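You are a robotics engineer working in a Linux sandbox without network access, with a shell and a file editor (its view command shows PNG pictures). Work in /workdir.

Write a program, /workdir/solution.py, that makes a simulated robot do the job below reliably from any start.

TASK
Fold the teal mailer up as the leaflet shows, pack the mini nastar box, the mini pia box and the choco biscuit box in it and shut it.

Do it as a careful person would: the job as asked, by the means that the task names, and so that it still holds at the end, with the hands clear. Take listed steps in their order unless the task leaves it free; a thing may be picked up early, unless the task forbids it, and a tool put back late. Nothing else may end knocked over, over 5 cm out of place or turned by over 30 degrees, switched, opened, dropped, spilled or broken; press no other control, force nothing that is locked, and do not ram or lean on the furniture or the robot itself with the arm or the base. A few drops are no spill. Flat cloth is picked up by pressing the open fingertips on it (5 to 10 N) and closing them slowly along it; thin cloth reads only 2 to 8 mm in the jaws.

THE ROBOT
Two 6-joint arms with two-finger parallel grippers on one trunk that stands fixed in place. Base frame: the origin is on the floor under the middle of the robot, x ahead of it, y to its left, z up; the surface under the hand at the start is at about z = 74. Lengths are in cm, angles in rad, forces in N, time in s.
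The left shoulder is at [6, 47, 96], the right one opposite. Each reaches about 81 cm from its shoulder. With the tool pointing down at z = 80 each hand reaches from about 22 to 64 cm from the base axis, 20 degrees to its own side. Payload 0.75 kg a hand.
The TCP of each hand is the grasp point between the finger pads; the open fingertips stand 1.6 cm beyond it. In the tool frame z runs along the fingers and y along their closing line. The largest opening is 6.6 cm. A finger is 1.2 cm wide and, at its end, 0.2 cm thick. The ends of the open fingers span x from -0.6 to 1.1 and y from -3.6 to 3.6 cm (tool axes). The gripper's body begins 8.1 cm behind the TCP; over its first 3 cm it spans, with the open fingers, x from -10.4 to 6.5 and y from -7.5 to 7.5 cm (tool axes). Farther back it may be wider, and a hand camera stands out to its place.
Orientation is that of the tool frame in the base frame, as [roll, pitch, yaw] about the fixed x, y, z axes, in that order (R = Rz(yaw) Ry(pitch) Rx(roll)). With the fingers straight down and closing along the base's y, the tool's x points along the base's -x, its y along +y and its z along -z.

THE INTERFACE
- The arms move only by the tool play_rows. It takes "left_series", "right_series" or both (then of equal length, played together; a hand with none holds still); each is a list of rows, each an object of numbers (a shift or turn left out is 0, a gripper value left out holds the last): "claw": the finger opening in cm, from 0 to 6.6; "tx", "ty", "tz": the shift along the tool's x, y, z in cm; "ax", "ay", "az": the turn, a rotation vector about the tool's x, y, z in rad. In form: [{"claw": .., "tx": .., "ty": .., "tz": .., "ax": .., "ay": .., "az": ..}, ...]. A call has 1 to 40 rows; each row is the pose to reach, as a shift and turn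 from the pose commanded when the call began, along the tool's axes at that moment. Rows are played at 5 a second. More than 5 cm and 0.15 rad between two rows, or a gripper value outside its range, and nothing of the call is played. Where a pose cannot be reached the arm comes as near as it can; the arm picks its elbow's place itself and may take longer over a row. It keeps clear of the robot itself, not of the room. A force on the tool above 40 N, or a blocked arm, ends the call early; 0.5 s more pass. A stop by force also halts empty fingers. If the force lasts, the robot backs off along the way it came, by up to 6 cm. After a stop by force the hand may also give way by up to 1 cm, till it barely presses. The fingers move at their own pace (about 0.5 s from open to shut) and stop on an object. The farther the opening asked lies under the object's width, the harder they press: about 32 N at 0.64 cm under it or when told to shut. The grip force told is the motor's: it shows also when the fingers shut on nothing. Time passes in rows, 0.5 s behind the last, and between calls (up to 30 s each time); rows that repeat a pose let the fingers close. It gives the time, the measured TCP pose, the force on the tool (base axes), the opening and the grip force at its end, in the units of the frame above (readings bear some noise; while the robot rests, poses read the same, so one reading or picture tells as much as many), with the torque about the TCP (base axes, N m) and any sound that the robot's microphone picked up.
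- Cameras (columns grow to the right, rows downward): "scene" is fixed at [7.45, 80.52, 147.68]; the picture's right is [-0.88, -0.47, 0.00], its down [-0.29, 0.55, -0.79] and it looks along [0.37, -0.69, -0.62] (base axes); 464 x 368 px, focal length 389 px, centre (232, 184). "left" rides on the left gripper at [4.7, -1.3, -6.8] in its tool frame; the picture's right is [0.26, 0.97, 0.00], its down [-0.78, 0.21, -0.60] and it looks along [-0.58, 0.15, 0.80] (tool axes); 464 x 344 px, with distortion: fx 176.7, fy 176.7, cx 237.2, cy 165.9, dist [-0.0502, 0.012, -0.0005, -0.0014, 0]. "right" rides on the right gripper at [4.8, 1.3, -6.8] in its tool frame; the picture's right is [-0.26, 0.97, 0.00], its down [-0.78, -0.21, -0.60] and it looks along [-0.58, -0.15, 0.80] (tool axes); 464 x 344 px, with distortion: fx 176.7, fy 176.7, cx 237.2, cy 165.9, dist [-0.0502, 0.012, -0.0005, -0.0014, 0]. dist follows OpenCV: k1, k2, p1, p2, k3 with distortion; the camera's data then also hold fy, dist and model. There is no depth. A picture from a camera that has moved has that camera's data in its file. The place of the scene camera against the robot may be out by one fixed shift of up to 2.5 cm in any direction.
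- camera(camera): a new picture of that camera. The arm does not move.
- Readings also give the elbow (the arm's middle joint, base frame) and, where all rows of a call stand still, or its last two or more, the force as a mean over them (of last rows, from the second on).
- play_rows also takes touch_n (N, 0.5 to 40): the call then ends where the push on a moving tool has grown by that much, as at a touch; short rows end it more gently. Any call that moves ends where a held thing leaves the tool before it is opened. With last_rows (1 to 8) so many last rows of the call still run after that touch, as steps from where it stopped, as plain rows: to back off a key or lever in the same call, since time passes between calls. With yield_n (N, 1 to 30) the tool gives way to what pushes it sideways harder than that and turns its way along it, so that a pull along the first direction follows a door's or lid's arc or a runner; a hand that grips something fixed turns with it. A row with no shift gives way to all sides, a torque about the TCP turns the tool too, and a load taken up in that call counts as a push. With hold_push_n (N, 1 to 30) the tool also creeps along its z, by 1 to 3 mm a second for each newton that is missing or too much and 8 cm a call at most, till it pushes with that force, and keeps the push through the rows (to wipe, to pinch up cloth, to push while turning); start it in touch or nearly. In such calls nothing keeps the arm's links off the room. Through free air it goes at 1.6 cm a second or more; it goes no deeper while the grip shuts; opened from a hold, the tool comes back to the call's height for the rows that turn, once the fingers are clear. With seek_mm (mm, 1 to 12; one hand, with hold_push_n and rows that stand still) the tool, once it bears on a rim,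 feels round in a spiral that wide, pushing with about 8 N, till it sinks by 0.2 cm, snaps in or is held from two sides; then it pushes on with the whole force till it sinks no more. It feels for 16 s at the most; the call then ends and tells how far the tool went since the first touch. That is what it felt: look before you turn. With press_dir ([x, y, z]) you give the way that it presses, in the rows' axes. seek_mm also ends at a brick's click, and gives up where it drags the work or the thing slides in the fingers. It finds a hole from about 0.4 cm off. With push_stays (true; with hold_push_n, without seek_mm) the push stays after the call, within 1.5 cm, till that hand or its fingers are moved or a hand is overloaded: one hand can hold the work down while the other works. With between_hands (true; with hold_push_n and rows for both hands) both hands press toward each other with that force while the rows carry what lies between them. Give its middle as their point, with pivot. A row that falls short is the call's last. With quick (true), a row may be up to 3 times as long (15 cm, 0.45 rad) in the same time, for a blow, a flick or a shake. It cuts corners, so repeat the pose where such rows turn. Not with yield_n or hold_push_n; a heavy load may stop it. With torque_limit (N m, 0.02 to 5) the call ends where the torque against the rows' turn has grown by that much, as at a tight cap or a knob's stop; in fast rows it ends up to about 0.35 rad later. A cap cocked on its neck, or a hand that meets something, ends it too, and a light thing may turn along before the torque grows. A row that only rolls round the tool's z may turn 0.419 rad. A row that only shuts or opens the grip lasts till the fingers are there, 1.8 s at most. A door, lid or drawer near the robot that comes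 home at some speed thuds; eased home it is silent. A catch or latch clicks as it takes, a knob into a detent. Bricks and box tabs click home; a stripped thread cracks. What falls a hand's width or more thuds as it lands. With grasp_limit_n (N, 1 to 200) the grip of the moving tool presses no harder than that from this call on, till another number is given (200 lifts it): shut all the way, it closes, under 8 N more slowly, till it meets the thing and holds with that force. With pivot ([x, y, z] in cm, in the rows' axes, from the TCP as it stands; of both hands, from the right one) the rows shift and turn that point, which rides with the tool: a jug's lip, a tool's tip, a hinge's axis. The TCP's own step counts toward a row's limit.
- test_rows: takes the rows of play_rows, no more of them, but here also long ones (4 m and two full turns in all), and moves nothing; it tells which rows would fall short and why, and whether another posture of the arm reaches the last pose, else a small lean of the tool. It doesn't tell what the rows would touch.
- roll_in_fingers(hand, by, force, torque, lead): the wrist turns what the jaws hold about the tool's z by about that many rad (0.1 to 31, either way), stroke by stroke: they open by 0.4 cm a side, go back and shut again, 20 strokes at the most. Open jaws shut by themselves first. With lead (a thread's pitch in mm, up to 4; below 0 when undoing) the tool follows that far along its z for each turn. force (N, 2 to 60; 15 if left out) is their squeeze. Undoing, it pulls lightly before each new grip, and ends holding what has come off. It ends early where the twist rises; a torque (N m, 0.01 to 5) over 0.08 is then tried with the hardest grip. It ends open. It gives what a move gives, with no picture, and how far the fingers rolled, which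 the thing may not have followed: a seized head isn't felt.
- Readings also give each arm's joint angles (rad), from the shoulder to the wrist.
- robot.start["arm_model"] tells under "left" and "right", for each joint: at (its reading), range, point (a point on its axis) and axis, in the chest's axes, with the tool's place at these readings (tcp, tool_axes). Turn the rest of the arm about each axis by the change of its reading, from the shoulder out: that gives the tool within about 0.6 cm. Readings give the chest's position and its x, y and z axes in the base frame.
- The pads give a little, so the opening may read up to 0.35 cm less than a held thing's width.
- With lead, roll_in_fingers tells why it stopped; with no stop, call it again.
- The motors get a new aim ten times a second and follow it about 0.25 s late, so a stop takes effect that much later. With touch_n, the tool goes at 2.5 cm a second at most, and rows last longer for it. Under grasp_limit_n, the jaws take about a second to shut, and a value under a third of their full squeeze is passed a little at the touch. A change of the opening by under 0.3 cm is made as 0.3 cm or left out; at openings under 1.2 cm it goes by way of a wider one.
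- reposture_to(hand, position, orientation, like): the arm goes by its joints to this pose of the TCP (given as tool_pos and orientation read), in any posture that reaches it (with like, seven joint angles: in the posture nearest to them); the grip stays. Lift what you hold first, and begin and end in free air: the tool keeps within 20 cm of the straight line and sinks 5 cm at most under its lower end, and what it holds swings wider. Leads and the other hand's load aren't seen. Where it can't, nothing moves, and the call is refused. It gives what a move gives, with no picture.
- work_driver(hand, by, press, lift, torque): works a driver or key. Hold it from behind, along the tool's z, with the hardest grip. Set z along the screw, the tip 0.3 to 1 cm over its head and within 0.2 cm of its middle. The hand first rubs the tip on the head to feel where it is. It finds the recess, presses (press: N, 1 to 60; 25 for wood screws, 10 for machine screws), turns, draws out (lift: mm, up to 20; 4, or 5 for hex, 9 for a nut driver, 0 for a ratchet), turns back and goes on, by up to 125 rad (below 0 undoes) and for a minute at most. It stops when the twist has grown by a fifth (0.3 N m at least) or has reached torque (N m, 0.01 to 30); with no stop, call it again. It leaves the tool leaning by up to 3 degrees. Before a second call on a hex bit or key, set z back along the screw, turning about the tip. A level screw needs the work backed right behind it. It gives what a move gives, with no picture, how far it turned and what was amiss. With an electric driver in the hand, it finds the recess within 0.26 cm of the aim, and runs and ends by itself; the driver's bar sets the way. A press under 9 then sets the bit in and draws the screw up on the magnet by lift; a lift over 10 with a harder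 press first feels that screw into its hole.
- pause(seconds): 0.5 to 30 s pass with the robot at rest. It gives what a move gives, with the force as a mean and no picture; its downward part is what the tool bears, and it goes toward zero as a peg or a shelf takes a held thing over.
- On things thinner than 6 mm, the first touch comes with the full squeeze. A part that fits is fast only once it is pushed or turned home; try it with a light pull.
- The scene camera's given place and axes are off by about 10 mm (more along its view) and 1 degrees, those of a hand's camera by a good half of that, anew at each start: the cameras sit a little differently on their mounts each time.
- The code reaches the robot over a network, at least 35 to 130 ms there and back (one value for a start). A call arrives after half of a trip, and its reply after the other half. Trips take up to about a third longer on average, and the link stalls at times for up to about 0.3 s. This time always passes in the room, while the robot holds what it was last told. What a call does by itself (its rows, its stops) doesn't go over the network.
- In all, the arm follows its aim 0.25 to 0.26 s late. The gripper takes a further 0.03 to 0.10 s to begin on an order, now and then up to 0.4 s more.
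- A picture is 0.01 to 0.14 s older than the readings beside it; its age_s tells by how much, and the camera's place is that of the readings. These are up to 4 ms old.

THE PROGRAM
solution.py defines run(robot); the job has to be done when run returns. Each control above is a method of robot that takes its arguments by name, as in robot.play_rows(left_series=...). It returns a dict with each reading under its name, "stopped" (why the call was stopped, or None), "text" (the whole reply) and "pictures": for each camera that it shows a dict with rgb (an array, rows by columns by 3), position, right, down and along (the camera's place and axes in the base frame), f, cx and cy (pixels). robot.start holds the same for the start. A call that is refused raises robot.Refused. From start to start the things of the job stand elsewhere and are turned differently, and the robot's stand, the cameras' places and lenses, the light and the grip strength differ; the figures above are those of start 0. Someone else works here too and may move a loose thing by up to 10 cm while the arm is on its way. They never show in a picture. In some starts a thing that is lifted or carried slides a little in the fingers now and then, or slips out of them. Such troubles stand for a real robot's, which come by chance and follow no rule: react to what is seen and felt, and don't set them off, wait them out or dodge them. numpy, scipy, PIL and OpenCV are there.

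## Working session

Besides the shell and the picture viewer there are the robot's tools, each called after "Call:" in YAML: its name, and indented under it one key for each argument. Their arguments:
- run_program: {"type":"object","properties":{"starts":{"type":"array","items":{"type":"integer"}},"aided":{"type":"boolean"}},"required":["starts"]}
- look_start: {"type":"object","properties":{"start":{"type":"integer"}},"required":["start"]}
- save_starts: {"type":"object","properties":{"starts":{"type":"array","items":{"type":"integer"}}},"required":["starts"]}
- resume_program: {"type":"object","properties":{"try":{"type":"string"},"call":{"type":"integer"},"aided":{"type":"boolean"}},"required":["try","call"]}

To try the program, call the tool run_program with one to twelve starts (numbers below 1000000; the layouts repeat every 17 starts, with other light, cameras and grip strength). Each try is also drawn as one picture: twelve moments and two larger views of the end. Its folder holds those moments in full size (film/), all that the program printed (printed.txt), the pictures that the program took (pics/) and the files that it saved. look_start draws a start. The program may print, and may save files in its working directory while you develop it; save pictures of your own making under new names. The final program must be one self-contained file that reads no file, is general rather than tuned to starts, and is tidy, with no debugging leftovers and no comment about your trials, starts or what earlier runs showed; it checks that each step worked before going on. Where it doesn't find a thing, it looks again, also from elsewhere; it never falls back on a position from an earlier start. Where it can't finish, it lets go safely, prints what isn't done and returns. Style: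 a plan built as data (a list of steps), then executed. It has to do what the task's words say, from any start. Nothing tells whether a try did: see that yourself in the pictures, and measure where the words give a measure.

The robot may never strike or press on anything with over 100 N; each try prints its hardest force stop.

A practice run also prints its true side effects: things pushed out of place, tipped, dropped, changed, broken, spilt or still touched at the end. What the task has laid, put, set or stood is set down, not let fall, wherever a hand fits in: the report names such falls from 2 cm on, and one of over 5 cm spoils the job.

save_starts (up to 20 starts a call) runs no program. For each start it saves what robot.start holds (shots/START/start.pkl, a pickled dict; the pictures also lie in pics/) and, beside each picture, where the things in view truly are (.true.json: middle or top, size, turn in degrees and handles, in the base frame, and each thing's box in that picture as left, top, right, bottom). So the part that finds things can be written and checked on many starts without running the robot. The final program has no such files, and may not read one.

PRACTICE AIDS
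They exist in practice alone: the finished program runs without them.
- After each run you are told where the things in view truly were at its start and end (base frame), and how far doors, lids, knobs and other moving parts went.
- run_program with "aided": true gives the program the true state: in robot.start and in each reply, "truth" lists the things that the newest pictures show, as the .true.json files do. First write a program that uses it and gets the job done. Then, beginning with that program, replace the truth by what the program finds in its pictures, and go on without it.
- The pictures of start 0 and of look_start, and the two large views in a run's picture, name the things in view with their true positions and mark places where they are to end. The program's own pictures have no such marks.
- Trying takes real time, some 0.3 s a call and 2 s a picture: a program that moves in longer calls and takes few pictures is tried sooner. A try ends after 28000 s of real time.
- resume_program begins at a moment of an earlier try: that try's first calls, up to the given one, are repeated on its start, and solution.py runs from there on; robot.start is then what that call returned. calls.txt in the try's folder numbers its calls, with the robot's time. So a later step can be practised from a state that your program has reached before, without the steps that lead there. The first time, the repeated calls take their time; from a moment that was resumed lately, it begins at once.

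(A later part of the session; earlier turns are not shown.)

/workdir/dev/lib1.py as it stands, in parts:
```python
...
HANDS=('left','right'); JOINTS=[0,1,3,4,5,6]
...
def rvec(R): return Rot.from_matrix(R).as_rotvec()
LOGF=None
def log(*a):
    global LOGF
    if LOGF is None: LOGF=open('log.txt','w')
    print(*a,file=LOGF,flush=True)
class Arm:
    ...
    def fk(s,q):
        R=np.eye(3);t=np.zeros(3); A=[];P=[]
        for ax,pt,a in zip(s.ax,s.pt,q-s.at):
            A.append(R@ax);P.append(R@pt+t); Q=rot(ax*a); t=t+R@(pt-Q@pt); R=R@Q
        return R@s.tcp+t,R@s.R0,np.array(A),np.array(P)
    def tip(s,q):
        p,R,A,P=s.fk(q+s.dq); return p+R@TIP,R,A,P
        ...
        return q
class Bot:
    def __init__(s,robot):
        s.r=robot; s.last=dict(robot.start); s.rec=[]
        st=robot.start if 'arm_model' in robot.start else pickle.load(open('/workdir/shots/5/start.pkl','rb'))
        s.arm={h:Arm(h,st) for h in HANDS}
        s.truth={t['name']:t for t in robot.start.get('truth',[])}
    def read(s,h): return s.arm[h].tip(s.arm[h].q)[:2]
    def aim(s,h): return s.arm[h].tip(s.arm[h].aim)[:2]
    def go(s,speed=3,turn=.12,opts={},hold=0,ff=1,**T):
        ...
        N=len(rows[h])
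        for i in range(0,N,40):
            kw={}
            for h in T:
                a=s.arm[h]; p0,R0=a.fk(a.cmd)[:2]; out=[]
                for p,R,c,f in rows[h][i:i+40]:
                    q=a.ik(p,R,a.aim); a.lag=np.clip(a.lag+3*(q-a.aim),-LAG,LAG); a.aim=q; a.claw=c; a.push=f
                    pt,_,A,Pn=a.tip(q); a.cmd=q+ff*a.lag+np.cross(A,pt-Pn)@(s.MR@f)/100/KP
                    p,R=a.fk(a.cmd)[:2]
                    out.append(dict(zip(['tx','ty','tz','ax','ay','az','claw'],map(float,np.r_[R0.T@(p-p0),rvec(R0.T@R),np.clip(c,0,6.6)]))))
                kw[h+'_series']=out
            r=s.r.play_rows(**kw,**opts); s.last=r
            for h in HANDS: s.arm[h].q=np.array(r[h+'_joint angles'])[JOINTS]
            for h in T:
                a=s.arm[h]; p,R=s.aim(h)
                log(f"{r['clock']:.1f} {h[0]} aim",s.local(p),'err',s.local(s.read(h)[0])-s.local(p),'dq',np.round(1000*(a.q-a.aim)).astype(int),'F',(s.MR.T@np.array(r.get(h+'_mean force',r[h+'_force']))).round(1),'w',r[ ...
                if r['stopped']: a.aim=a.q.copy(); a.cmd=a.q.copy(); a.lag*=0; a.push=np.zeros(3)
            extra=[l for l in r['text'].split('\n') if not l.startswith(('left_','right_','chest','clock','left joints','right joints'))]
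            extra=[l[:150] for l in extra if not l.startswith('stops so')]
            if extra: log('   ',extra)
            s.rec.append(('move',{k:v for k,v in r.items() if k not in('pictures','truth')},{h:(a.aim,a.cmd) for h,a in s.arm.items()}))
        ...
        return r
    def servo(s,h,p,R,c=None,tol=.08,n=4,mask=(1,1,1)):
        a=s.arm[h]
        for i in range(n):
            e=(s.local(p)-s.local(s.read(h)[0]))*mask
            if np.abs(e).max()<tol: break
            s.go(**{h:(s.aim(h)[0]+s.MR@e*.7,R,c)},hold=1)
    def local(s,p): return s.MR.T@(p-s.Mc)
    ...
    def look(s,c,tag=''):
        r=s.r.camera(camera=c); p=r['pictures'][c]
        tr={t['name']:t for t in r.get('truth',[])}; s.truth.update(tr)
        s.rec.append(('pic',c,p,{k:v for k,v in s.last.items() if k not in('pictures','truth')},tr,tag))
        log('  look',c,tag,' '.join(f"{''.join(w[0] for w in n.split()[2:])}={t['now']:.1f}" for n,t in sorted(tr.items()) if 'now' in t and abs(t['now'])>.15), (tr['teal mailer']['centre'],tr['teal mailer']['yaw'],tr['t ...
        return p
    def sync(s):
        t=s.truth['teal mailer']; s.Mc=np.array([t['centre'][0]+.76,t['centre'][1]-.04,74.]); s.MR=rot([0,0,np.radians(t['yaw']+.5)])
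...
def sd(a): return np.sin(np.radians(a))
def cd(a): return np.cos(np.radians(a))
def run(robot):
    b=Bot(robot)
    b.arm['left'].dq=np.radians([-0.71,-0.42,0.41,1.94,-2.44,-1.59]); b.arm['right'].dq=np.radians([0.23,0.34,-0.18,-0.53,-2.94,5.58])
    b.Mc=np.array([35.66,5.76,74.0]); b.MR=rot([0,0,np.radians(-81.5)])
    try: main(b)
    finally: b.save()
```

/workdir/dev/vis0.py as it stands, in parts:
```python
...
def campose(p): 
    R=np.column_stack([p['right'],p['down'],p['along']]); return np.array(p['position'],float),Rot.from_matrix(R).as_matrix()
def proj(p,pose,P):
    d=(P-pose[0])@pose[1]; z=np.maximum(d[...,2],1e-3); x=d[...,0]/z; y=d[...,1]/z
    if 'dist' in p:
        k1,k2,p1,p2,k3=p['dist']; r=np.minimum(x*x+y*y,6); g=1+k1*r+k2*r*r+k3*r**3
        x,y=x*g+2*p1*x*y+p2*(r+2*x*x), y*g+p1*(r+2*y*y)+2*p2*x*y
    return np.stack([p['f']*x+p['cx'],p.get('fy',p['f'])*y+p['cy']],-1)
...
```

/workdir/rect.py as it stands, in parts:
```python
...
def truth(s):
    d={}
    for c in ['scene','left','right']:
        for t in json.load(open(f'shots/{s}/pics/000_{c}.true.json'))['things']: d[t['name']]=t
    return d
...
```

Call:
run_program:
  starts: [5]
  aided: true

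```text
start 5: the program ran to its end; ended at 23 s after 11 calls; force stops 0; side effects: none; picture: runs/014_start5/film.png
truly, at the start (base frame, cm): teal mailer middle [34.9, 5.8, 74.1], turned -82.0 degrees; mini nastar box middle [22.4, 25.3, 74.8], turned 104.0 degrees; teal mailer inside top [35.2, 5.9, 74.3], turned -82.0 degrees; mini pia box middle [34.4, -26.7, 74.8], turned 109.0 degrees; choco biscuit box middle [61.8, -10.9, 74.8], turned -160.0 degrees; teal mailer left back ear middle [41.6, 17.5, 74.1], turned to 0.0 degrees (shut 90.0, open 0.0); teal mailer left outer wall middle [33.1, 18.2, 74.1], turned to -0.0 degrees (shut 90.0, open 0.0); teal mailer left wall top middle [32.5, 22.1, 74.1], turned to 0.0 degrees (shut 90.0, open 0.0); teal mailer back wall middle [43.3, 7.0, 74.1], turned to -0.0 degrees (shut 90.0, open 0.0); teal mailer left inner wall middle [32.0, 26.0, 74.1], turned to 0.0 degrees (shut 90.0, open 0.0); teal mailer left lid wing middle [50.0, 18.4, 74.1], turned to 0.0 degrees (shut 90.0, open 0.0); teal mailer left front ear middle [25.0, 15.1, 74.1], turned to -0.0 degrees (shut 90.0, open 0.0); teal mailer right wall top middle [37.2, -10.5, 74.1], turned to 0.0 degrees (shut 90.0, open 0.0); teal mailer right inner wall middle [37.8, -14.4, 74.1], turned to 0.0 degrees (shut 90.0, open 0.0); teal mailer right outer wall middle [36.6, -6.6, 74.1], turned to -0.0 degrees (shut 90.0, open 0.0); teal mailer right front ear middle [28.1, -5.9, 74.1], turned to -0.0 degrees (shut 90.0, open 0.0)
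truly, at the end (base frame, cm): teal mailer middle [34.9, 5.8, 74.1], turned -82.0 degrees; mini nastar box middle [22.4, 25.3, 74.8], turned 104.0 degrees; teal mailer inside top [35.2, 5.9, 74.3], turned -82.0 degrees; mini pia box middle [34.4, -26.7, 74.8], turned 109.0 degrees; choco biscuit box middle [61.8, -10.9, 74.8], turned -160.0 degrees; teal mailer right back ear middle [44.7, -3.6, 74.1], turned to 0.0 degrees (shut 90.0, open 0.0); teal mailer right outer wall middle [36.6, -6.6, 74.1], turned to -0.0 degrees (shut 90.0, open 0.0); teal mailer right wall top middle [37.2, -10.5, 74.1], turned to 0.0 degrees (shut 90.0, open 0.0); teal mailer right inner wall middle [37.8, -14.4, 74.1], turned to 0.0 degrees (shut 90.0, open 0.0); teal mailer back wall middle [43.3, 7.0, 74.1], turned to -0.0 degrees (shut 90.0, open 0.0); teal mailer right front ear middle [28.1, -5.9, 74.1], turned to -0.0 degrees (shut 90.0, open 0.0); teal mailer right lid wing middle [53.0, -2.1, 74.1], turned to 0.0 degrees (shut 90.0, open 0.0); teal mailer front wall middle [26.4, 4.6, 74.1], turned to -0.0 degrees (shut 90.0, open 0.0); teal mailer lid middle [51.6, 8.2, 74.1], turned to -0.0 degrees (shut 90.0, open 0.0); teal mailer left back ear middle [41.6, 17.5, 74.1], turned to 0.0 degrees (shut 90.0, open 0.0); teal mailer left outer wall middle [33.1, 18.2, 74.1], turned to -0.0 degrees (shut 90.0, open 0.0)
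truly, parts that move: teal mailer left back ear turns from 90 (shut) to 0 (open) degrees: 0 at the start, 0 to 0 on the way, 0 at the end; teal mailer left outer wall turns from 90 (shut) to 0 (open) degrees: -0 at the start, -0 to -0 on the way, -0 at the end; teal mailer left wall top turns from 90 (shut) to 0 (open) degrees: 0 at the start, 0 to 0 on the way, 0 at the end; teal mailer back wall turns from 90 (shut) to 0 (open) degrees: -0 at the start, -0 to -0 on the way, -0 at the end; teal mailer left inner wall turns from 90 (shut) to 0 (open) degrees: 0 at the start, 0 to 0 on the way, 0 at the end; teal mailer left lid wing turns from 90 (shut) to 0 (open) degrees: 0 at the start, 0 to 0 on the way, 0 at the end; teal mailer left front ear turns from 90 (shut) to 0 (open) degrees: -0 at the start, -0 to -0 on the way, -0 at the end; teal mailer right wall top turns from 90 (shut) to 0 (open) degrees: 0 at the start, 0 to 0 on the way, 0 at the end
```

```bash
cd /workdir; cat runs/014_start5/log.txt | cut -c1-150; cat > dev/a7.py <<'EOF'
import sys; sys.path.insert(0,'dev')
from vis0 import *
import lib1
rec=pickle.load(open('runs/014_start5/rec.pkl','rb')); st=pickle.load(open('shots/5/start.pkl','rb'))
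a=lib1.Arm('right',st); a.dq=np.radians([0.23,0.34,-0.18,-0.53,-2.94,5.58])
out=[]
for r in rec:
    if r[0]!='pic': continue
    p=r[2]; q=np.array(r[3]['right_joint angles'])[lib1.JOINTS]; t,R=a.fk(q+a.dq)[:2]
    pose=campose(p); S=16
    A,Z=np.meshgrid(np.arange(-13,13,1/S),np.arange(-26,5,1/S))
    P=t+Z[...,None]*R[:,2]+A[...,None]*R[:,1 if r[5][0]=='yz' else 0]
    Q=proj(p,pose,P).astype(np.float32); im=cv2.remap(p['rgb'],Q[...,0],Q[...,1],cv2.INTER_CUBIC)
    im=(255*(im/255.)**.55).astype(np.uint8)
    for k in range(-12,13,2):
        for z in range(-24,5,2): cv2.circle(im,(int((k+13)*S),int((z+26)*S)),1,(255,0,0) if k and z else (0,0,255),-1)
    out.append(im); print(r[5],(pose[0]-t)@R)
cv2.imwrite('m.png',np.hstack([out[i] for i in (0,2,3,4)])[...,::-1])
EOF
python3 dev/a7.py
```

```text
[  5.51   9.47 181.9 ] [ 0.26  0.05 -0.96]
2.8 l aim [-38.91   5.15  31.  ] err [-0.13 -0.28  0.06] dq [-10 -10   8  11   2 -13] F [ 0.5 -0.8 -3.9] w 6.61 
8.0 r aim [ 8.61  5.12 26.  ] err [ 0.11  0.09 -0.17] dq [-3  3  0 -1  1  3] F [ 3.1 -7.6  1.2] w 6.61 
  look scene ('yz', 6.6)  ([34.9, 5.8, 74.1], -82.0, 0)
9.9 r aim [ 8.61  5.12 26.  ] err [ 0.07  0.04 -0.34] dq [-3  7  0 -1  5 -1] F [ 3.2 -7.   1.8] w 5.0 
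  look scene ('yz', 5)  ([34.9, 5.8, 74.1], -82.0, 0)
11.8 r aim [ 8.61  5.12 26.  ] err [-0.    0.   -0.33] dq [ -3   9  -6 -12   8  -1] F [ 3.1 -7.6  0.6] w 0.0 
  look scene ('yz', 0)  ([34.9, 5.8, 74.1], -82.0, 0)
16.2 r aim [ 8.61  5.13 26.  ] err [-0.02  0.06 -0.23] dq [ 0  6 -2  1  2 -1] F [ 3.  -6.6  0.9] w 0.0 
  look scene ('xz', 0)  ([34.9, 5.8, 74.1], -82.0, 0)
   IK MISS right [ 42.  -2. 100.] [ 0.03  0.    0.03 -0.18 -2.14  0.4 ] [ 0.61  0.38  1.8   1.85  0.95 -3.03]
   IK MISS right [ 42.  -2. 100.] [ 0.07  0.01  0.06 -0.38 -4.45  0.84] [ 0.61  0.38  1.8   1.85  0.95 -3.03]
   IK MISS right [ 42.  -2. 100.] [ 0.1   0.01  0.09 -0.57 -6.77  1.28] [ 0.61  0.38  1.8   1.86  0.95 -3.03]
   IK MISS right [ 42.  -2. 100.] [ 0.14  0.01  0.12 -0.77 -9.09  1.71] [ 0.61  0.38  1.8   1.86  0.95 -3.03]
   IK MISS right [ 42.  -2. 100.] [  0.18   0.01   0.15  -0.96 -11.41   2.15] [ 0.61  0.38  1.8   1.86  0.95 -3.03]
   IK MISS right [ 42.  -2. 100.] [  0.21   0.02   0.18  -1.16 -13.72   2.58] [ 0.61  0.38  1.81  1.86  0.95 -3.03]
   IK MISS right [ 42.  -2. 100.] [  0.25   0.02   0.21  -1.35 -16.04   3.02] [ 0.61  0.38  1.81  1.86  0.95 -3.03]
   IK MISS right [ 42.  -2. 100.] [  0.28   0.02   0.25  -1.55 -18.36   3.45] [ 0.61  0.38  1.81  1.86  0.95 -3.03]
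   IK MISS right [ 42.  -2. 100.] [  0.32   0.02   0.28  -1.75 -20.68   3.89] [ 0.61  0.38  1.81  1.87  0.95 -3.03]
   IK MISS right [ 42.  -2. 100.] [  0.36   0.03   0.31  -1.94 -22.99   4.32] [ 0.61  0.38  1.81  1.87  0.95 -3.03]
   IK MISS right [ 42.  -2. 100.] [  0.39   0.03   0.34  -2.14 -25.31   4.76] [ 0.61  0.38  1.81  1.87  0.95 -3.03]
   IK MISS right [ 42.  -2. 100.] [  0.39   0.03   0.34  -2.14 -25.31   4.76] [ 0.61  0.38  1.81  1.87  0.95 -3.03]
   IK MISS right [ 42.  -2. 100.] [  0.39   0.03   0.34  -2.14 -25.31   4.76] [ 0.61  0.38  1.81  1.87  0.95 -3.03]
   IK MISS right [ 42.  -2. 100.] [  0.39   0.03   0.34  -2.14 -25.31   4.76] [ 0.61  0.38  1.81  1.87  0.95 -3.03]
   IK MISS right [ 42.  -2. 100.] [  0.39   0.03   0.34  -2.14 -25.31   4.76] [ 0.61  0.38  1.81  1.87  0.95 -3.03]
23.2 r aim [ 8.58  4.73 25.66] err [ 0.01  0.03 -0.37] dq [ 0  6  1  1 -2 -3] F [-3.5  8.7 -2.7] w 0.0 
  look scene ('xz', 0)  ([34.9, 5.8, 74.1], -82.0, 0)
('yz', 6.6) [-89.91   0.55  -5.31]
('yz', 5) [-90.04   0.37  -5.24]
('yz', 0) [-90.    -0.51  -5.26]
('xz', 0) [ 0.68 90.35 -5.25]
('xz', 0) [-86.58 -25.26  -5.61]
```

View /workdir/m.png

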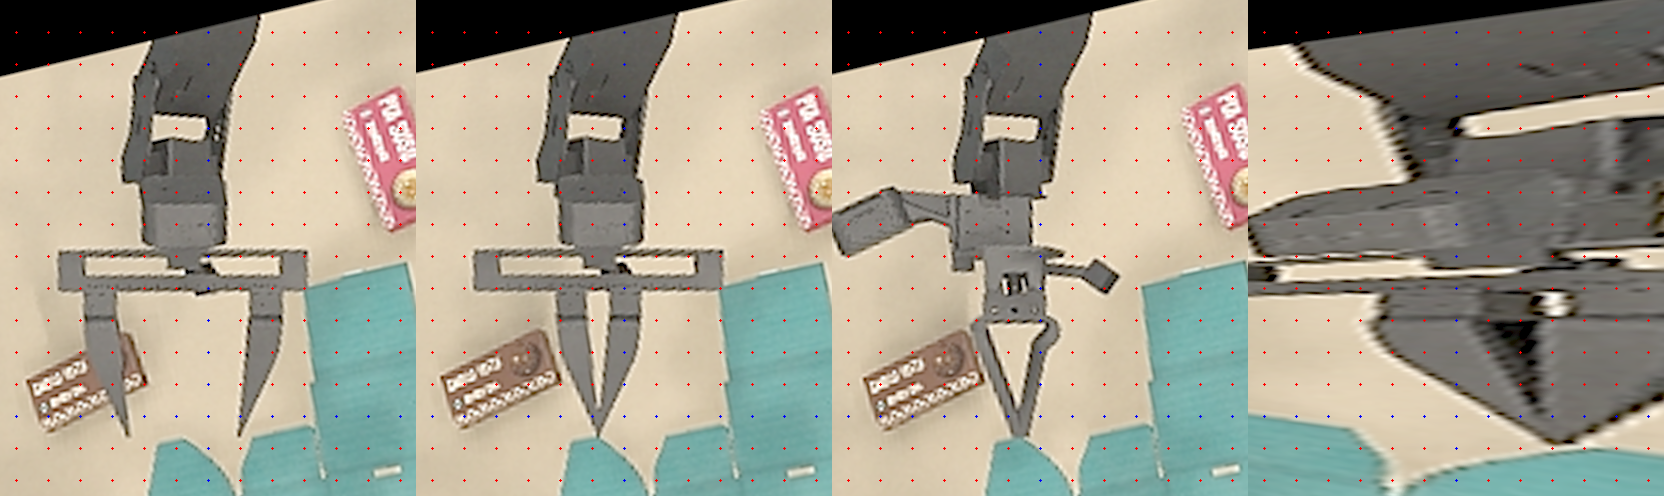

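```bash
cd /workdir; cat > dev/shape.py <<'EOF'
"""dev only: gripper point cloud, clearance and drawing"""
import numpy as np, cv2
from scipy.spatial import cKDTree
def _box(x,y,z,st=.8):
    g=[np.linspace(a,b,max(2,int((b-a)/st)+1)) for a,b in (x,y,z)]
    P=np.stack(np.meshgrid(*g),-1).reshape(-1,3)
    k=sum((P[:,i]==g[i][0])|(P[:,i]==g[i][-1]) for i in range(3))>0
    return P[k]
# tip frame: origin between the fingertips
BODY=np.vstack([_box((-2.1,1.7),(-7.6,7.6),(-11.7,-9.1)),_box((-4,1),(-2.6,2.6),(-16.3,-11.7)),_box((-10.9,-6.5),(-2.1,2.1),(-14.5,-10.8)),
  _box((-6.5,-4),(-1.5,1.5),(-15.3,-13)),_box((3.9,6.1),(-2.4,2.4),(-10.3,-8.2)),_box((-2.9,2.2),(-2.9,2.9),(-23,-16.3))])
_F=[]
for d in np.arange(0,9.2,.4):
    yi=np.interp(d,[0,5.4,9.2],[0,.65,.7]); yo=np.interp(d,[0,2,4,5.5,9.2],[.15,1.05,2,2.5,2.6]); x0=np.interp(d,[0,6.5,9.2],[-.5,-2.9,-2.2]); x1=np.interp(d,[0,6.5,9.2],[.5,2.4,1.8])
    for x in np.linspace(x0,x1,5): _F+=[(x,yi,-d),(x,yo,-d)]
FING=np.array(_F)
def cloud(p,R,w):
    f=FING+[0,w/2,0]; return np.vstack([f,f*[1,-1,1],BODY])@R.T+p
def armcloud(a,q,w):
    p,R,A,P=a.tip(q); C=cloud(p,R,w); wr=p-R[:,2]*21.7; el=P[2]
    d=(el-wr)/np.linalg.norm(el-wr); e1=np.cross(d,[0,0,1.]); e1/=np.linalg.norm(e1); e2=np.cross(d,e1)
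    T=np.array([wr+d*t+3.2*(np.cos(k)*e1+np.sin(k)*e2) for t in np.arange(-2,28,2.) for k in np.arange(8)*np.pi/4])
    return np.vstack([C,T])
def gap(A,B): return cKDTree(A).query(B)[0].min()
def standgap(C): 
    d=np.c_[C[:,0]-17,C[:,2]-83.5]; return np.where((d>0).all(1),np.linalg.norm(d,axis=1),d.max(1)).min()
def _rot(ax,a): return cv2.Rodrigues(np.array(ax,float)*np.radians(a))[0]
def panels(A):
    """A: dict of angles -> {name: polygon in mailer frame}"""
    out={}; I=(np.eye(3),np.zeros(3))
    def hinge(T,pt,ax,a):
        Q=_rot(ax,a); pt=np.array([*pt,.15]); return T[0]@Q,T[1]+T[0]@(pt-Q@pt)
    def put(n,T,poly): out[n]=np.c_[np.array(poly,float),np.full(len(poly),.15)]@T[0].T+T[1]
    g=lambda n:A.get(n,0)
    put('base',I,[(-8.83,-4.9),(8.83,-4.9),(8.83,4.9),(-8.83,4.9)])
    W={}
    for n,t in (('f',-1),('b',1)):
        W[n]=hinge(I,(0,4.9*t),(t,0,0),g(n+'w')); put(n+'w',W[n],[(-8.45,4.9*t),(8.45,4.9*t),(8.45,12.2*t),(-8.45,12.2*t)])
    L=hinge(W['b'],(0,12.19),(1,0,0),g('lid')); put('lid',L,[(-7.7,12.19),(7.7,12.19),(7.7,21.66),(-7.7,21.66)])
    put('tf',hinge(L,(0,21.66),(1,0,0),g('tf')),[(-7.2,21.66),(7.2,21.66),(7.2,26.3),(6.2,28.08),(5.2,28.35),(-5.2,28.35),(-6.2,28.08),(-7.2,26.3)])
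    for m,s in (('l',-1),('r',1)):
        for n,t in (('f',-1),('b',1)):
            put(m+n+'e',hinge(W[n],(8.48*s,0),(0,-s,0),g(m+n+'e')),[(u*s,v*t) for u,v in [(8.48,5.2),(12.5,5.2),(12.86,5.6),(12.86,10.45),(10.3,11.9),(8.48,12)]])
        T=hinge(I,(8.83*s,0),(0,-s,0),g(m+'ow')); put(m+'ow',T,[(8.83*s,-5),(16.12*s,-5),(16.12*s,5),(8.83*s,5)])
        T=hinge(T,(16.12*s,0),(0,-s,0),g(m+'wt')); put(m+'wt',T,[(16.12*s,-4.62),(16.8*s,-4.62),(16.8*s,4.62),(16.12*s,4.62)])
        T=hinge(T,(16.8*s,0),(0,-s,0),g(m+'iw')); put(m+'iw',T,[(16.8*s,-4.62),(23.92*s,-4.33),(23.92*s,4.33),(16.8*s,4.62)])
        put(m+'lw',hinge(L,(7.68*s,0),(0,-s,0),g(m+'lw')),[(u*s,v) for u,v in [(7.68,12.45),(9.3,12.8),(10.7,13.5),(12.3,14.7),(14,16.5),(14,18.7),(7.68,21.03)]])
    return out
def views(items,S=9):
    """items: list of (points or polygon in mailer frame, colour, is_polygon)"""
    ims=[]
    for i,j,ri,rj in ((0,1,(-30,30),(-24,30)),(0,2,(-30,30),(-3,32)),(1,2,(-24,30),(-3,32))):
        im=np.full((54*S,(ri[1]-ri[0])*S,3),255,np.uint8); f=lambda P:np.c_[(P[:,i]-ri[0])*S,(rj[1]-P[:,j])*S].astype(np.int32)
        if j==2: cv2.line(im,(0,rj[1]*S),(2000,rj[1]*S),(0,0,0),1)
        for P,c,poly in items:
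            if poly: cv2.polylines(im,[f(P)],True,c,2)
            else:
                for x,y in f(P): cv2.circle(im,(int(x),int(y)),1,c,-1)
        ims.append(im)
    return np.hstack(ims)
EOF
python3 - <<'EOF'
import re
s=open('/workdir/dev/lib1.py').read()
s=s.replace("class Bot:","import sys; sys.path.insert(0,'/workdir/dev'); import shape\nclass Bot:")
s=s.replace("""                kw[h+'_series']=out
""","""                kw[h+'_series']=out
""")
s=s.replace("""                    p,R=a.fk(a.cmd)[:2]
""","""                    p,R=a.fk(a.cmd)[:2]; Q[h].append((q,c))
""")
s=s.replace("            kw={}\n","            kw={}; Q={h:[] if h in T else [(s.arm[h].aim,s.arm[h].claw)] for h in HANDS}\n")
s=s.replace("            r=s.r.play_rows(**kw,**opts); s.last=r\n","""            s.clear(Q); s.r.dry_q={h:s.arm[h].aim for h in HANDS} if hasattr(s.r,'dry') else None
            r=s.r.play_rows(**kw,**opts); s.last=r
""").replace("s.r.dry_q={h:s.arm[h].aim for h in HANDS} if hasattr(s.r,'dry') else None","\n            if DRY: s.r.dry(s)")
s=s.replace("LOGF=None","LOGF=None; DRY=False")
s=s.replace("    def servo(","""    def clear(s,Q):
        n=max(map(len,Q.values())); g=[]
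        for k in sorted({*range(0,n,3),n-1}):
            C=[shape.armcloud(s.arm[h],*Q[h][min(k,len(Q[h])-1)]) for h in HANDS]
            g.append((shape.gap(*C),min(map(shape.standgap,C)),min(c[40:][np.r_[200:240-10,270:len(c)-40]][:,2].min() for c in C)-74))
        g=np.min(g,0)
        if g[0]<2.5 or g[1]<1.5: log('   CLOSE hands %.1f stand %.1f'%tuple(g[:2]))
    def servo(""")
open('/workdir/dev/lib2.py','w').write(s)
EOF
cat > dev/dry.py <<'EOF'
import sys,pickle,importlib.util,numpy as np
sp=importlib.util.spec_from_file_location('sol','/workdir/solution.py'); m=importlib.util.module_from_spec(sp); sp.loader.exec_module(m)
sys.path.insert(0,'/workdir'); import rect,os
os.chdir('/workdir'); S=int(sys.argv[1]) if len(sys.argv)>1 else 5
class Fake:
    def __init__(s):
        s.start=pickle.load(open(f'/workdir/shots/{S}/start.pkl','rb')); s.start['truth']=list(rect.truth(S).values()); s.r=dict(s.start); s.r['text']=''; s.r['stopped']=None
    def dry(s,b):
        for h in m.HANDS:
            q=np.zeros(7); q[m.JOINTS]=b.arm[h].aim; s.r[h+'_joint angles']=q; s.r[h+'_gripper_width']=b.arm[h].claw
    def play_rows(s,**k):
        s.r['clock']+=.5+.2*len(k.get('left_series',k.get('right_series'))); return dict(s.r)
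    def camera(s,camera): return s.start
os.makedirs('/tmp/dry',exist_ok=True); f=Fake(); os.chdir('/tmp/dry'); m.DRY=True; m.run(f)
L=open('log.txt').read().split('\n'); W=[(i,l) for i,l in enumerate(L) if 'CLOSE' in l or 'MISS' in l]
last=-9
for i,l in W:
    if i>last+1: print(l[:170],'|',next(x for x in L[i:]+['  aim'] if ' aim' in x)[:40])
    last=i
print('dry time',f.r['clock'])
EOF
cat > dev/e4.py <<'EOF'
def lift(b,edge,hinge,v,al,w,f,angs,name):
    P,F=b.P,b.F
    log('====',al,w,f)
    RR=F([-cd(al),0,-sd(al)],[-1,0,0]); o=RR[:,1]*w/2
    b.go(right=[(P(edge+1,v,6)+o,RR,w,(0,0,0)),(P(edge+1,v,1.5)+o,)],speed=2)
    b.go(right=[(P(edge+.9,v,.15)+o,),(P(edge+.1,v,.12)+o,)],speed=.3)
    b.go(right=(P(edge-.1,v,.08)+o,RR,w,(-f,0,0)),speed=.3)
    p0=b.local(b.read('right')[0]-o); L=p0[0]-hinge; log('p0',p0)
    for a in angs:
        b.go(right=[(P(hinge+L*cd(a),p0[1],p0[2]+L*sd(a))+o,RR,w,(-f*cd(a),0,-f*sd(a)))],speed=2,hold=1)
        b.look('right',a)
    b.go(right=[(None,None,None,(0,0,0)),(P(edge+2,v,L*sd(a)+1)+o,)]); b.look('right','free')
def main(b):
    P,F=b.P,b.F
    RL=F([sd(40),0,-cd(40)],[0,1,0])
    b.go(left=(P(-5,-6,10),RL,6.6),right=(P(14,-8,10),F([-cd(80),0,-sd(80)],[-1,0,0]),0))
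    b.go(left=(P(-5,-6,2),RL,6.6))
    b.go(left=(P(-5,-6,.6),RL,6.6),speed=.5)
    b.go(left=(P(-5,-6,.6),RL,6.6,(0,0,-20)),hold=2)
    b.look('right'); b.sync()
    lift(b,12.86,8.5,-8,80,6.6,12,[10,20,30,45,60],'rfe')
    RR=F([-cd(50),0,-sd(50)],[-1,0,0]); o=RR[:,1]*3.3; v=-8
    b.go(right=[(P(14,v,3)+o,RR),(P(13.6,v,.5)+o,),(P(12,v,.5)+o,)],speed=1); b.look('right','under')
    arc=lambda a,r=3.6:(P(8.48+r*cd(a)+.15*sd(a),v,.15+r*sd(a)-.15*cd(a))+o,)
    a0=10
    for top in (60,90,120,150):
        b.go(right=[arc(a) for a in range(a0+10,top+1,10)],hold=1); b.look('right',top)
        a0=max(10,top-60)
        b.go(right=[arc(a) for a in range(top-10,a0-1,-10)],hold=1); b.look('right','free')
    b.r.pause(seconds=20); b.look('right','later')
    b.look('scene')
EOF
cat dev/lib2.py dev/e4.py > solution.py; python3 dev/dry.py
```

```text
Traceback (most recent call last):
  File "/workdir/dev/dry.py", line 14, in <module>
    os.makedirs('/tmp/dry',exist_ok=True); f=Fake(); os.chdir('/tmp/dry'); m.DRY=True; m.run(f)
                                                                                       ~~~~~^^^
  File "/workdir/solution.py", line 122, in run
    try: main(b)
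         ~~~~^^^
  File "/workdir/solution.py", line 153, in main
    b.r.pause(seconds=20); b.look('right','later')
    ^^^^^^^^^
AttributeError: 'Fake' object has no attribute 'pause'
```

```bash
cd /workdir; sed -i 's/    def camera(s,camera): return s.start/    def camera(s,camera): return s.start\n    def pause(s,seconds): return dict(s.r)/' dev/dry.py; python3 dev/dry.py
```

```text
dry time 38.2
```

Call:
run_program:
  starts: [5]
  aided: true

```text
start 5: the program ran to its end; ended at 64 s after 41 calls; force stops 0; side effects: post box is still touched; post box front is still touched; picture: runs/015_start5/film.png
truly, at the start (base frame, cm): teal mailer middle [34.9, 5.8, 74.1], turned -82.0 degrees; mini nastar box middle [22.4, 25.3, 74.8], turned 104.0 degrees; teal mailer inside top [35.2, 5.9, 74.3], turned -82.0 degrees; mini pia box middle [34.4, -26.7, 74.8], turned 109.0 degrees; choco biscuit box middle [61.8, -10.9, 74.8], turned -160.0 degrees; teal mailer left back ear middle [41.6, 17.5, 74.1], turned to 0.0 degrees (shut 90.0, open 0.0); teal mailer left outer wall middle [33.1, 18.2, 74.1], turned to -0.0 degrees (shut 90.0, open 0.0); teal mailer left wall top middle [32.5, 22.1, 74.1], turned to 0.0 degrees (shut 90.0, open 0.0); teal mailer back wall middle [43.3, 7.0, 74.1], turned to -0.0 degrees (shut 90.0, open 0.0); teal mailer left inner wall middle [32.0, 26.0, 74.1], turned to 0.0 degrees (shut 90.0, open 0.0); teal mailer left lid wing middle [50.0, 18.4, 74.1], turned to 0.0 degrees (shut 90.0, open 0.0); teal mailer left front ear middle [25.0, 15.1, 74.1], turned to -0.0 degrees (shut 90.0, open 0.0); teal mailer right wall top middle [37.2, -10.5, 74.1], turned to 0.0 degrees (shut 90.0, open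 0.0); teal mailer right inner wall middle [37.8, -14.4, 74.1], turned to 0.0 degrees (shut 90.0, open 0.0); teal mailer right outer wall middle [36.6, -6.6, 74.1], turned to -0.0 degrees (shut 90.0, open 0.0); teal mailer right front ear middle [28.1, -5.9, 74.1], turned to -0.0 degrees (shut 90.0, open 0.0)
truly, at the end (base frame, cm): teal mailer middle [35.0, 5.7, 74.2], turned -82.0 degrees; mini nastar box middle [22.4, 25.3, 74.8], turned 104.0 degrees; teal mailer inside top [35.4, 5.7, 74.3], turned -82.0 degrees; mini pia box middle [34.4, -26.7, 74.8], turned 109.0 degrees; choco biscuit box middle [61.8, -10.9, 74.8], turned -160.0 degrees; teal mailer left front ear middle [25.1, 15.0, 74.2], turned to 0.0 degrees (shut 90.0, open 0.0); teal mailer front wall middle [26.6, 4.4, 74.1], turned to -0.0 degrees (shut 90.0, open 0.0); teal mailer right front ear middle [28.3, -6.1, 74.2], turned to 2.6 degrees (shut 90.0, open 0.0); teal mailer left outer wall middle [33.2, 18.0, 74.1], turned to 0.0 degrees (shut 90.0, open 0.0); teal mailer right outer wall middle [36.8, -6.7, 74.2], turned to -0.0 degrees (shut 90.0, open 0.0); teal mailer left wall top middle [32.6, 22.0, 74.2], turned to -0.0 degrees (shut 90.0, open 0.0); teal mailer right wall top middle [37.4, -10.6, 74.2], turned to 0.0 degrees (shut 90.0, open 0.0); teal mailer left back ear middle [41.7, 17.4, 74.2], turned to 0.0 degrees (shut 90.0, open 0.0); teal mailer back wall middle [43.5, 6.9, 74.2], turned to -0.0 degrees (shut 90.0, open 0.0); teal mailer left inner wall middle [32.0, 25.8, 74.2], turned to -0.0 degrees (shut 90.0, open 0.0); teal mailer right inner wall middle [38.0, -14.5, 74.2], turned to 0.0 degrees (shut 90.0, open 0.0)
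truly, parts that move: teal mailer left back ear turns from 90 (shut) to 0 (open) degrees: 0 at the start, 0 to 0 on the way, 0 at the end; teal mailer left outer wall turns from 90 (shut) to 0 (open) degrees: -0 at the start, -0 to -0 on the way, 0 at the end; teal mailer left wall top turns from 90 (shut) to 0 (open) degrees: 0 at the start, 0 to 0 on the way, -0 at the end; teal mailer back wall turns from 90 (shut) to 0 (open) degrees: -0 at the start, -0 to -0 on the way, -0 at the end; teal mailer left inner wall turns from 90 (shut) to 0 (open) degrees: 0 at the start, 0 to 0 on the way, -0 at the end; teal mailer left lid wing turns from 90 (shut) to 0 (open) degrees: 0 at the start, 0 to 0 on the way, 0 at the end; teal mailer left front ear turns from 90 (shut) to 0 (open) degrees: -0 at the start, -0 to -0 on the way, 0 at the end; teal mailer right wall top turns from 90 (shut) to 0 (open) degrees: 0 at the start, 0 to 0 on the way, 0 at the end
```

```bash
cd /workdir; cat $(ls -d runs/* | tail -1)/log.txt | sed 's/dq \[[^]]*\]//' | cut -c1-140 | tail -42
```

```text
3.2 r aim [14. -8. 10.] err [-0.02  0.16 -0.17]  F [-0.7  2.2  2.3] w 0.0 
4.4 l aim [-5. -6.  2.] err [ 0.02  0.11 -0.13]  F [-3.2 -2.   4.2] w 6.61 
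5.6 l aim [-5.  -6.   0.6] err [0.13 0.12 0.07]  F [-4.3 -2.4  5.6] w 6.61 
8.1 l aim [-5.  -6.   0.6] err [0.23 0.3  0.01]  F [-3.9 -1.8 23. ] w 6.61 
  look right   ([35.0, 5.7, 74.2], -81.0, 0)
==== 80 6.6 12
10.1 r aim [10.61 -8.    2.07] err [ 0.04  0.09 -0.15]  F [-0.8  0.9  2. ] w 6.61 
12.4 r aim [ 9.71 -8.    0.69] err [ 0.02  0.1  -0.08]  F [ 7.1 -5.3  2.5] w 6.61 
13.9 r aim [ 9.51 -8.    0.65] err [-0.03  0.03 -0.07]  F [16.9 -5.1  3.4] w 6.61 
p0 [12.73 -7.97  0.01]
14.9 r aim [ 9.41 -7.97  1.31] err [ 0.06 -0.07 -0.55]  F [11.3  0.3 -4.9] w 6.61 
  look right 10 rfe=2.5 ([35.0, 5.7, 74.2], -81.0, 0)
16.0 r aim [ 9.22 -7.97  2.02] err [ 0.2  -0.09 -0.68]  F [10.3  1.6 -4.9] w 6.61 
  look right 20 rfe=10.6 ([35.0, 5.7, 74.2], -81.0, 0)
17.1 r aim [ 8.91 -7.97  2.69] err [ 0.41  0.   -0.79]  F [10.1  0.5 -3.5] w 6.61 
  look right 30 rfe=18.5 ([35.0, 5.7, 74.2], -81.0, 0)
18.4 r aim [ 8.24 -7.97  3.57] err [-1.17 -1.55 -0.68]  F [ 1.7 -1.2 -4.3] w 6.61 
  look right 45 rfe=2.9 ([35.0, 5.7, 74.2], -81.0, 0)
19.8 r aim [ 7.36 -7.97  4.24] err [-0.59 -1.26 -0.73]  F [ 7.7 -5.7  1.9] w 6.61 
  look right 60 rfe=2.9 ([35.0, 5.7, 74.2], -81.0, 0)
21.8 r aim [11.61 -8.    5.24] err [ 0.04  0.26 -0.29]  F [-6.6  6.6 -3.4] w 6.61 
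  look right free rfe=2.9 ([35.0, 5.7, 74.2], -81.0, 0)
24.5 r aim [ 9.47 -8.    2.62] err [ 0.12  0.16 -0.03]  F [ 4.5 -5.3  3.6] w 6.61 
  look right under rfe=1.7 ([35.0, 5.7, 74.2], -81.0, 0)
26.4 r aim [ 7.88 -8.    5.31] err [-0.    0.01 -0.18]  F [ 1.3 -0.3 -5.1] w 6.61 
  look right 60 rfe=2.6 ([35.0, 5.7, 74.2], -81.0, 0)
28.3 r aim [ 9.52 -8.    2.75] err [ 0.03  0.18 -0.12]  F [-1.7  1.4  3.9] w 6.61 
  look right free rfe=2.6 ([35.0, 5.7, 74.2], -81.0, 0)
30.9 r aim [ 6.1  -8.    5.87] err [ 0.01  0.12 -0.22]  F [ 4.8 -5.9  1.7] w 6.61 
  look right 90 rfe=2.6 ([35.0, 5.7, 74.2], -81.0, 0)
33.2 r aim [ 9.14 -8.    3.94] err [ 0.05  0.08 -0.16]  F [-0.7  1.9  1.6] w 6.61 
  look right free rfe=2.6 ([35.0, 5.7, 74.2], -81.0, 0)
35.9 r aim [ 4.28 -8.    5.46] err [ 0.03  0.13 -0.19]  F [ 5.2 -5.6  2. ] w 6.61 
  look right 120 rfe=2.6 ([35.0, 5.7, 74.2], -81.0, 0)
38.0 r aim [ 7.88 -8.    5.31] err [-0.1  -0.1  -0.07]  F [-4.8  5.7 -4. ] w 6.61 
  look right free rfe=2.6 ([35.0, 5.7, 74.2], -81.0, 0)
40.8 r aim [ 2.91 -8.    4.2 ] err [-0.02  0.21 -0.08]  F [ 4.8 -4.2  4.1] w 6.61 
  look right 150 rfe=2.6 ([35.0, 5.7, 74.2], -81.0, 0)
42.9 r aim [ 6.1  -8.    5.87] err [-0.11  0.09 -0.12]  F [-6.2  5.9 -3.8] w 6.61 
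  look right free rfe=2.6 ([35.0, 5.7, 74.2], -81.0, 0)
  look right later rfe=2.6 ([35.0, 5.7, 74.2], -82.0, 0)
  look scene  rfe=2.6 ([35.0, 5.7, 74.2], -82.0, 0)
```

```bash
cd /workdir; cat > dev/e5.py <<'EOF'
def main(b):
    P,F=b.P,b.F
    RL=F([sd(40),0,-cd(40)],[0,1,0])
    b.go(left=(P(-5,0,10),RL,6.6),right=(P(20,0,10),F([-cd(40),0,-sd(40)],[-1,0,0]),6.6))
    b.go(left=(P(-5,0,2),RL,6.6))
    b.go(left=(P(-5,0,.6),RL,6.6),speed=.5)
    b.go(left=(P(-5,0,.6),RL,6.6,(0,0,-20)),hold=2)
    b.look('right'); b.sync()
    log('A scoop')
    RR=F([-cd(32),0,-sd(32)],[-1,0,0]); o=RR[:,1]*3.3; v=2.6
    b.go(right=[(P(25,v,4)+o,RR,6.6),(P(24.8,v,1)+o,)],speed=2)
    b.go(right=[(P(24.5,v,.2)+o,),(P(24.1,v,.15)+o,RR,6.6,(0,0,-2))],speed=.3); b.look('right')
    b.go(right=[(P(23.9,v,.15)+o,RR,6.6,(-12,0,-2))],speed=.3,hold=1); b.look('right')
    b.go(right=[(P(23.6,v,.15)+o,RR,6.6,(-16,0,0))],speed=.3,hold=1); b.look('right')
    b.go(right=[(P(23.6,v,1.5)+o,RR,6.6,(-12,0,0))],speed=.5,hold=1); b.look('right')
    b.go(right=[(P(23.4,v,3.5)+o,RR,6.6,(-10,0,0))],speed=.5,hold=1); b.look('right')
    b.go(right=[(None,None,None,(0,0,0)),(P(26,v,8)+o,)]); b.look('right')
    log('B wing')
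    ax=np.array([cd(10),sd(10),0]); y=np.array([-sd(10),cd(10),0]); RR=F(-ax*sd(20)+[0,0,-cd(20)],y)
    c=np.array([12.2,17.0,0])
    b.go(right=[(P(*c+[0,0,8]),RR,6.6),(P(*c+[0,0,1.2]),)])
    b.go(right=[(P(*c+[0,0,.2]),RR,6.6,(0,0,-3))],speed=.3,hold=1); b.look('right')
    b.go(right=[(None,None,0)],hold=5,opts=dict(grasp_limit_n=18)); b.look('right')
    for a in (10,20,35,50,70):
        L=12.2-7.68; b.go(right=[(P(7.68+L*cd(a),17,.2+L*sd(a)),RR,0,(0,0,0))],speed=.6,hold=1); b.look('right',a)
    b.go(right=[(None,None,6.6)],hold=3); b.go(right=(P(13,17,10),)); b.look('right')
    b.look('scene')
EOF
cat dev/lib2.py dev/e5.py > solution.py; python3 dev/dry.py
```

```text
   IK MISS right [54.28 -3.79 82.  ] [ 0.57  0.62 -4.39 -0.78  1.38  0.06] [0.61 1.07 0.49 0.34 1.47 1.73] | 21.6 r aim [12.59 16.5   5.96] err [0. 0
   IK MISS right [53.91 -4.19 79.1 ] [-0.13 -0.09 -0.64 -0.12  0.16  0.  ] [0.61 1.2  0.41 0.35 1.41 1.71] | 26.3 r aim [12.24 16.92 16.69] err [0. 0
   IK MISS right [54.21 -3.84 90.11] [-0.02 -0.01 -0.59 -0.09  0.12 -0.  ] [0.61 1.2  0.05 0.34 1.66 1.79] | 34.1 r aim [11.9  17.46 16.88] err [0. 0
   IK MISS right [54.67 -3.43 90.3 ] [-0.04 -0.03 -0.56 -0.1   0.14 -0.  ] [0.61 1.2  0.06 0.34 1.63 1.78] | 40.0 r aim [12.22 16.76  8.22] err [0. 0
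   IK MISS right [54.06 -3.68 81.13] [-0.12 -0.09 -0.67 -0.12  0.17  0.  ] [0.62 1.2  0.34 0.34 1.45 1.73] | 42.7 r aim [11.3  17.47 13.12] err [0. 0
   IK MISS right [54.54 -2.75 85.94] [0.2  0.17 0.04 0.01 0.02 0.01] [0.62 1.2  0.12 0.34 1.57 1.78] | 46.6 r aim [10.7  17.13 16.93] err [0. 0
   IK MISS right [54.13 -2.09 89.15] [ 0.09  0.09 -1.77 -0.32  0.45  0.02] [0.64 1.17 0.18 0.33 1.55 1.79] | 51.5 r aim [10.06 15.95 12.33] err [0. 0
dry time 53.699999999999996
```

Call:
run_program:
  starts: [5]
  aided: true

```text
start 5: the program crashed; ended at 48 s after 31 calls; force stops 0; side effects: post box is still touched; picture: runs/016_start5/film.png
truly, at the start (base frame, cm): teal mailer middle [34.9, 5.8, 74.1], turned -82.0 degrees; mini nastar box middle [22.4, 25.3, 74.8], turned 104.0 degrees; teal mailer inside top [35.2, 5.9, 74.3], turned -82.0 degrees; mini pia box middle [34.4, -26.7, 74.8], turned 109.0 degrees; choco biscuit box middle [61.8, -10.9, 74.8], turned -160.0 degrees; teal mailer left back ear middle [41.6, 17.5, 74.1], turned to 0.0 degrees (shut 90.0, open 0.0); teal mailer left outer wall middle [33.1, 18.2, 74.1], turned to -0.0 degrees (shut 90.0, open 0.0); teal mailer left wall top middle [32.5, 22.1, 74.1], turned to 0.0 degrees (shut 90.0, open 0.0); teal mailer back wall middle [43.3, 7.0, 74.1], turned to -0.0 degrees (shut 90.0, open 0.0); teal mailer left inner wall middle [32.0, 26.0, 74.1], turned to 0.0 degrees (shut 90.0, open 0.0); teal mailer left lid wing middle [50.0, 18.4, 74.1], turned to 0.0 degrees (shut 90.0, open 0.0); teal mailer left front ear middle [25.0, 15.1, 74.1], turned to -0.0 degrees (shut 90.0, open 0.0); teal mailer right wall top middle [37.2, -10.5, 74.1], turned to 0.0 degrees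 (shut 90.0, open 0.0); teal mailer right inner wall middle [37.8, -14.4, 74.1], turned to 0.0 degrees (shut 90.0, open 0.0); teal mailer right outer wall middle [36.6, -6.6, 74.1], turned to -0.0 degrees (shut 90.0, open 0.0); teal mailer right front ear middle [28.1, -5.9, 74.1], turned to -0.0 degrees (shut 90.0, open 0.0)
truly, at the end (base frame, cm): teal mailer middle [34.9, 5.7, 74.1], turned -81.0 degrees; mini nastar box middle [22.4, 25.3, 74.8], turned 104.0 degrees; teal mailer inside top [35.3, 5.8, 74.3], turned -81.0 degrees; mini pia box middle [34.4, -26.7, 74.8], turned 109.0 degrees; choco biscuit box middle [61.8, -10.9, 74.8], turned -160.0 degrees; teal mailer left outer wall middle [33.1, 18.1, 74.1], turned to 0.0 degrees (shut 90.0, open 0.0); teal mailer left back ear middle [41.7, 17.5, 74.2], turned to 0.0 degrees (shut 90.0, open 0.0); teal mailer left front ear middle [25.1, 15.0, 74.2], turned to 0.0 degrees (shut 90.0, open 0.0); teal mailer back wall middle [43.4, 7.0, 74.1], turned to 0.0 degrees (shut 90.0, open 0.0); teal mailer front wall middle [26.5, 4.5, 74.2], turned to 0.0 degrees (shut 90.0, open 0.0); teal mailer left wall top middle [32.5, 22.0, 74.2], turned to -0.0 degrees (shut 90.0, open 0.0); teal mailer right lid wing middle [53.1, -2.0, 74.2], turned to 0.0 degrees (shut 90.0, open 0.0); teal mailer left inner wall middle [31.9, 25.9, 74.1], turned to -0.0 degrees (shut 90.0, open 0.0); teal mailer right back ear middle [44.8, -3.6, 74.2], turned to 0.0 degrees (shut 90.0, open 0.0); teal mailer lid middle [51.7, 8.2, 74.1], turned to -0.0 degrees (shut 90.0, open 0.0); teal mailer left lid wing middle [50.0, 18.5, 74.2], turned to 0.0 degrees (shut 90.0, open 0.0)
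truly, parts that move: teal mailer left back ear turns from 90 (shut) to 0 (open) degrees: 0 at the start, 0 to 0 on the way, 0 at the end; teal mailer left outer wall turns from 90 (shut) to 0 (open) degrees: -0 at the start, -0 to -0 on the way, 0 at the end; teal mailer left wall top turns from 90 (shut) to 0 (open) degrees: 0 at the start, 0 to 0 on the way, -0 at the end; teal mailer back wall turns from 90 (shut) to 0 (open) degrees: -0 at the start, -0 to -0 on the way, 0 at the end; teal mailer left inner wall turns from 90 (shut) to 0 (open) degrees: 0 at the start, 0 to 0 on the way, -0 at the end; teal mailer left lid wing turns from 90 (shut) to 0 (open) degrees: 0 at the start, 0 to 0 on the way, 0 at the end; teal mailer left front ear turns from 90 (shut) to 0 (open) degrees: -0 at the start, -0 to -0 on the way, 0 at the end; teal mailer right wall top turns from 90 (shut) to 0 (open) degrees: 0 at the start, -1.3 to 14.6 on the way, -1.3 at the end
Traceback (most recent call last):
  File "solution.py", line 122, in run
    try: main(b)
         ~~~~^^^
  File "solution.py", line 148, in main
    L=12.2-7.68; b.go(right=[(P(7.68+L*cd(a),17,.2+L*sd(a)),RR,0,(0,0,0))],speed=.6,hold=1); b.look('right',a)
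                 ~~~~^^^^^^^^^^^^^^^^^^^^^^^^^^^^^^^^^^^^^^^^^^^^^^^^^^^^^^^^^^^^^^^^^^^^^^
  File "solution.py", line 79, in go
    r=s.r.play_rows(**kw,**opts); s.last=r
Refused: row 5 steps farther than a row can; nothing moved
```

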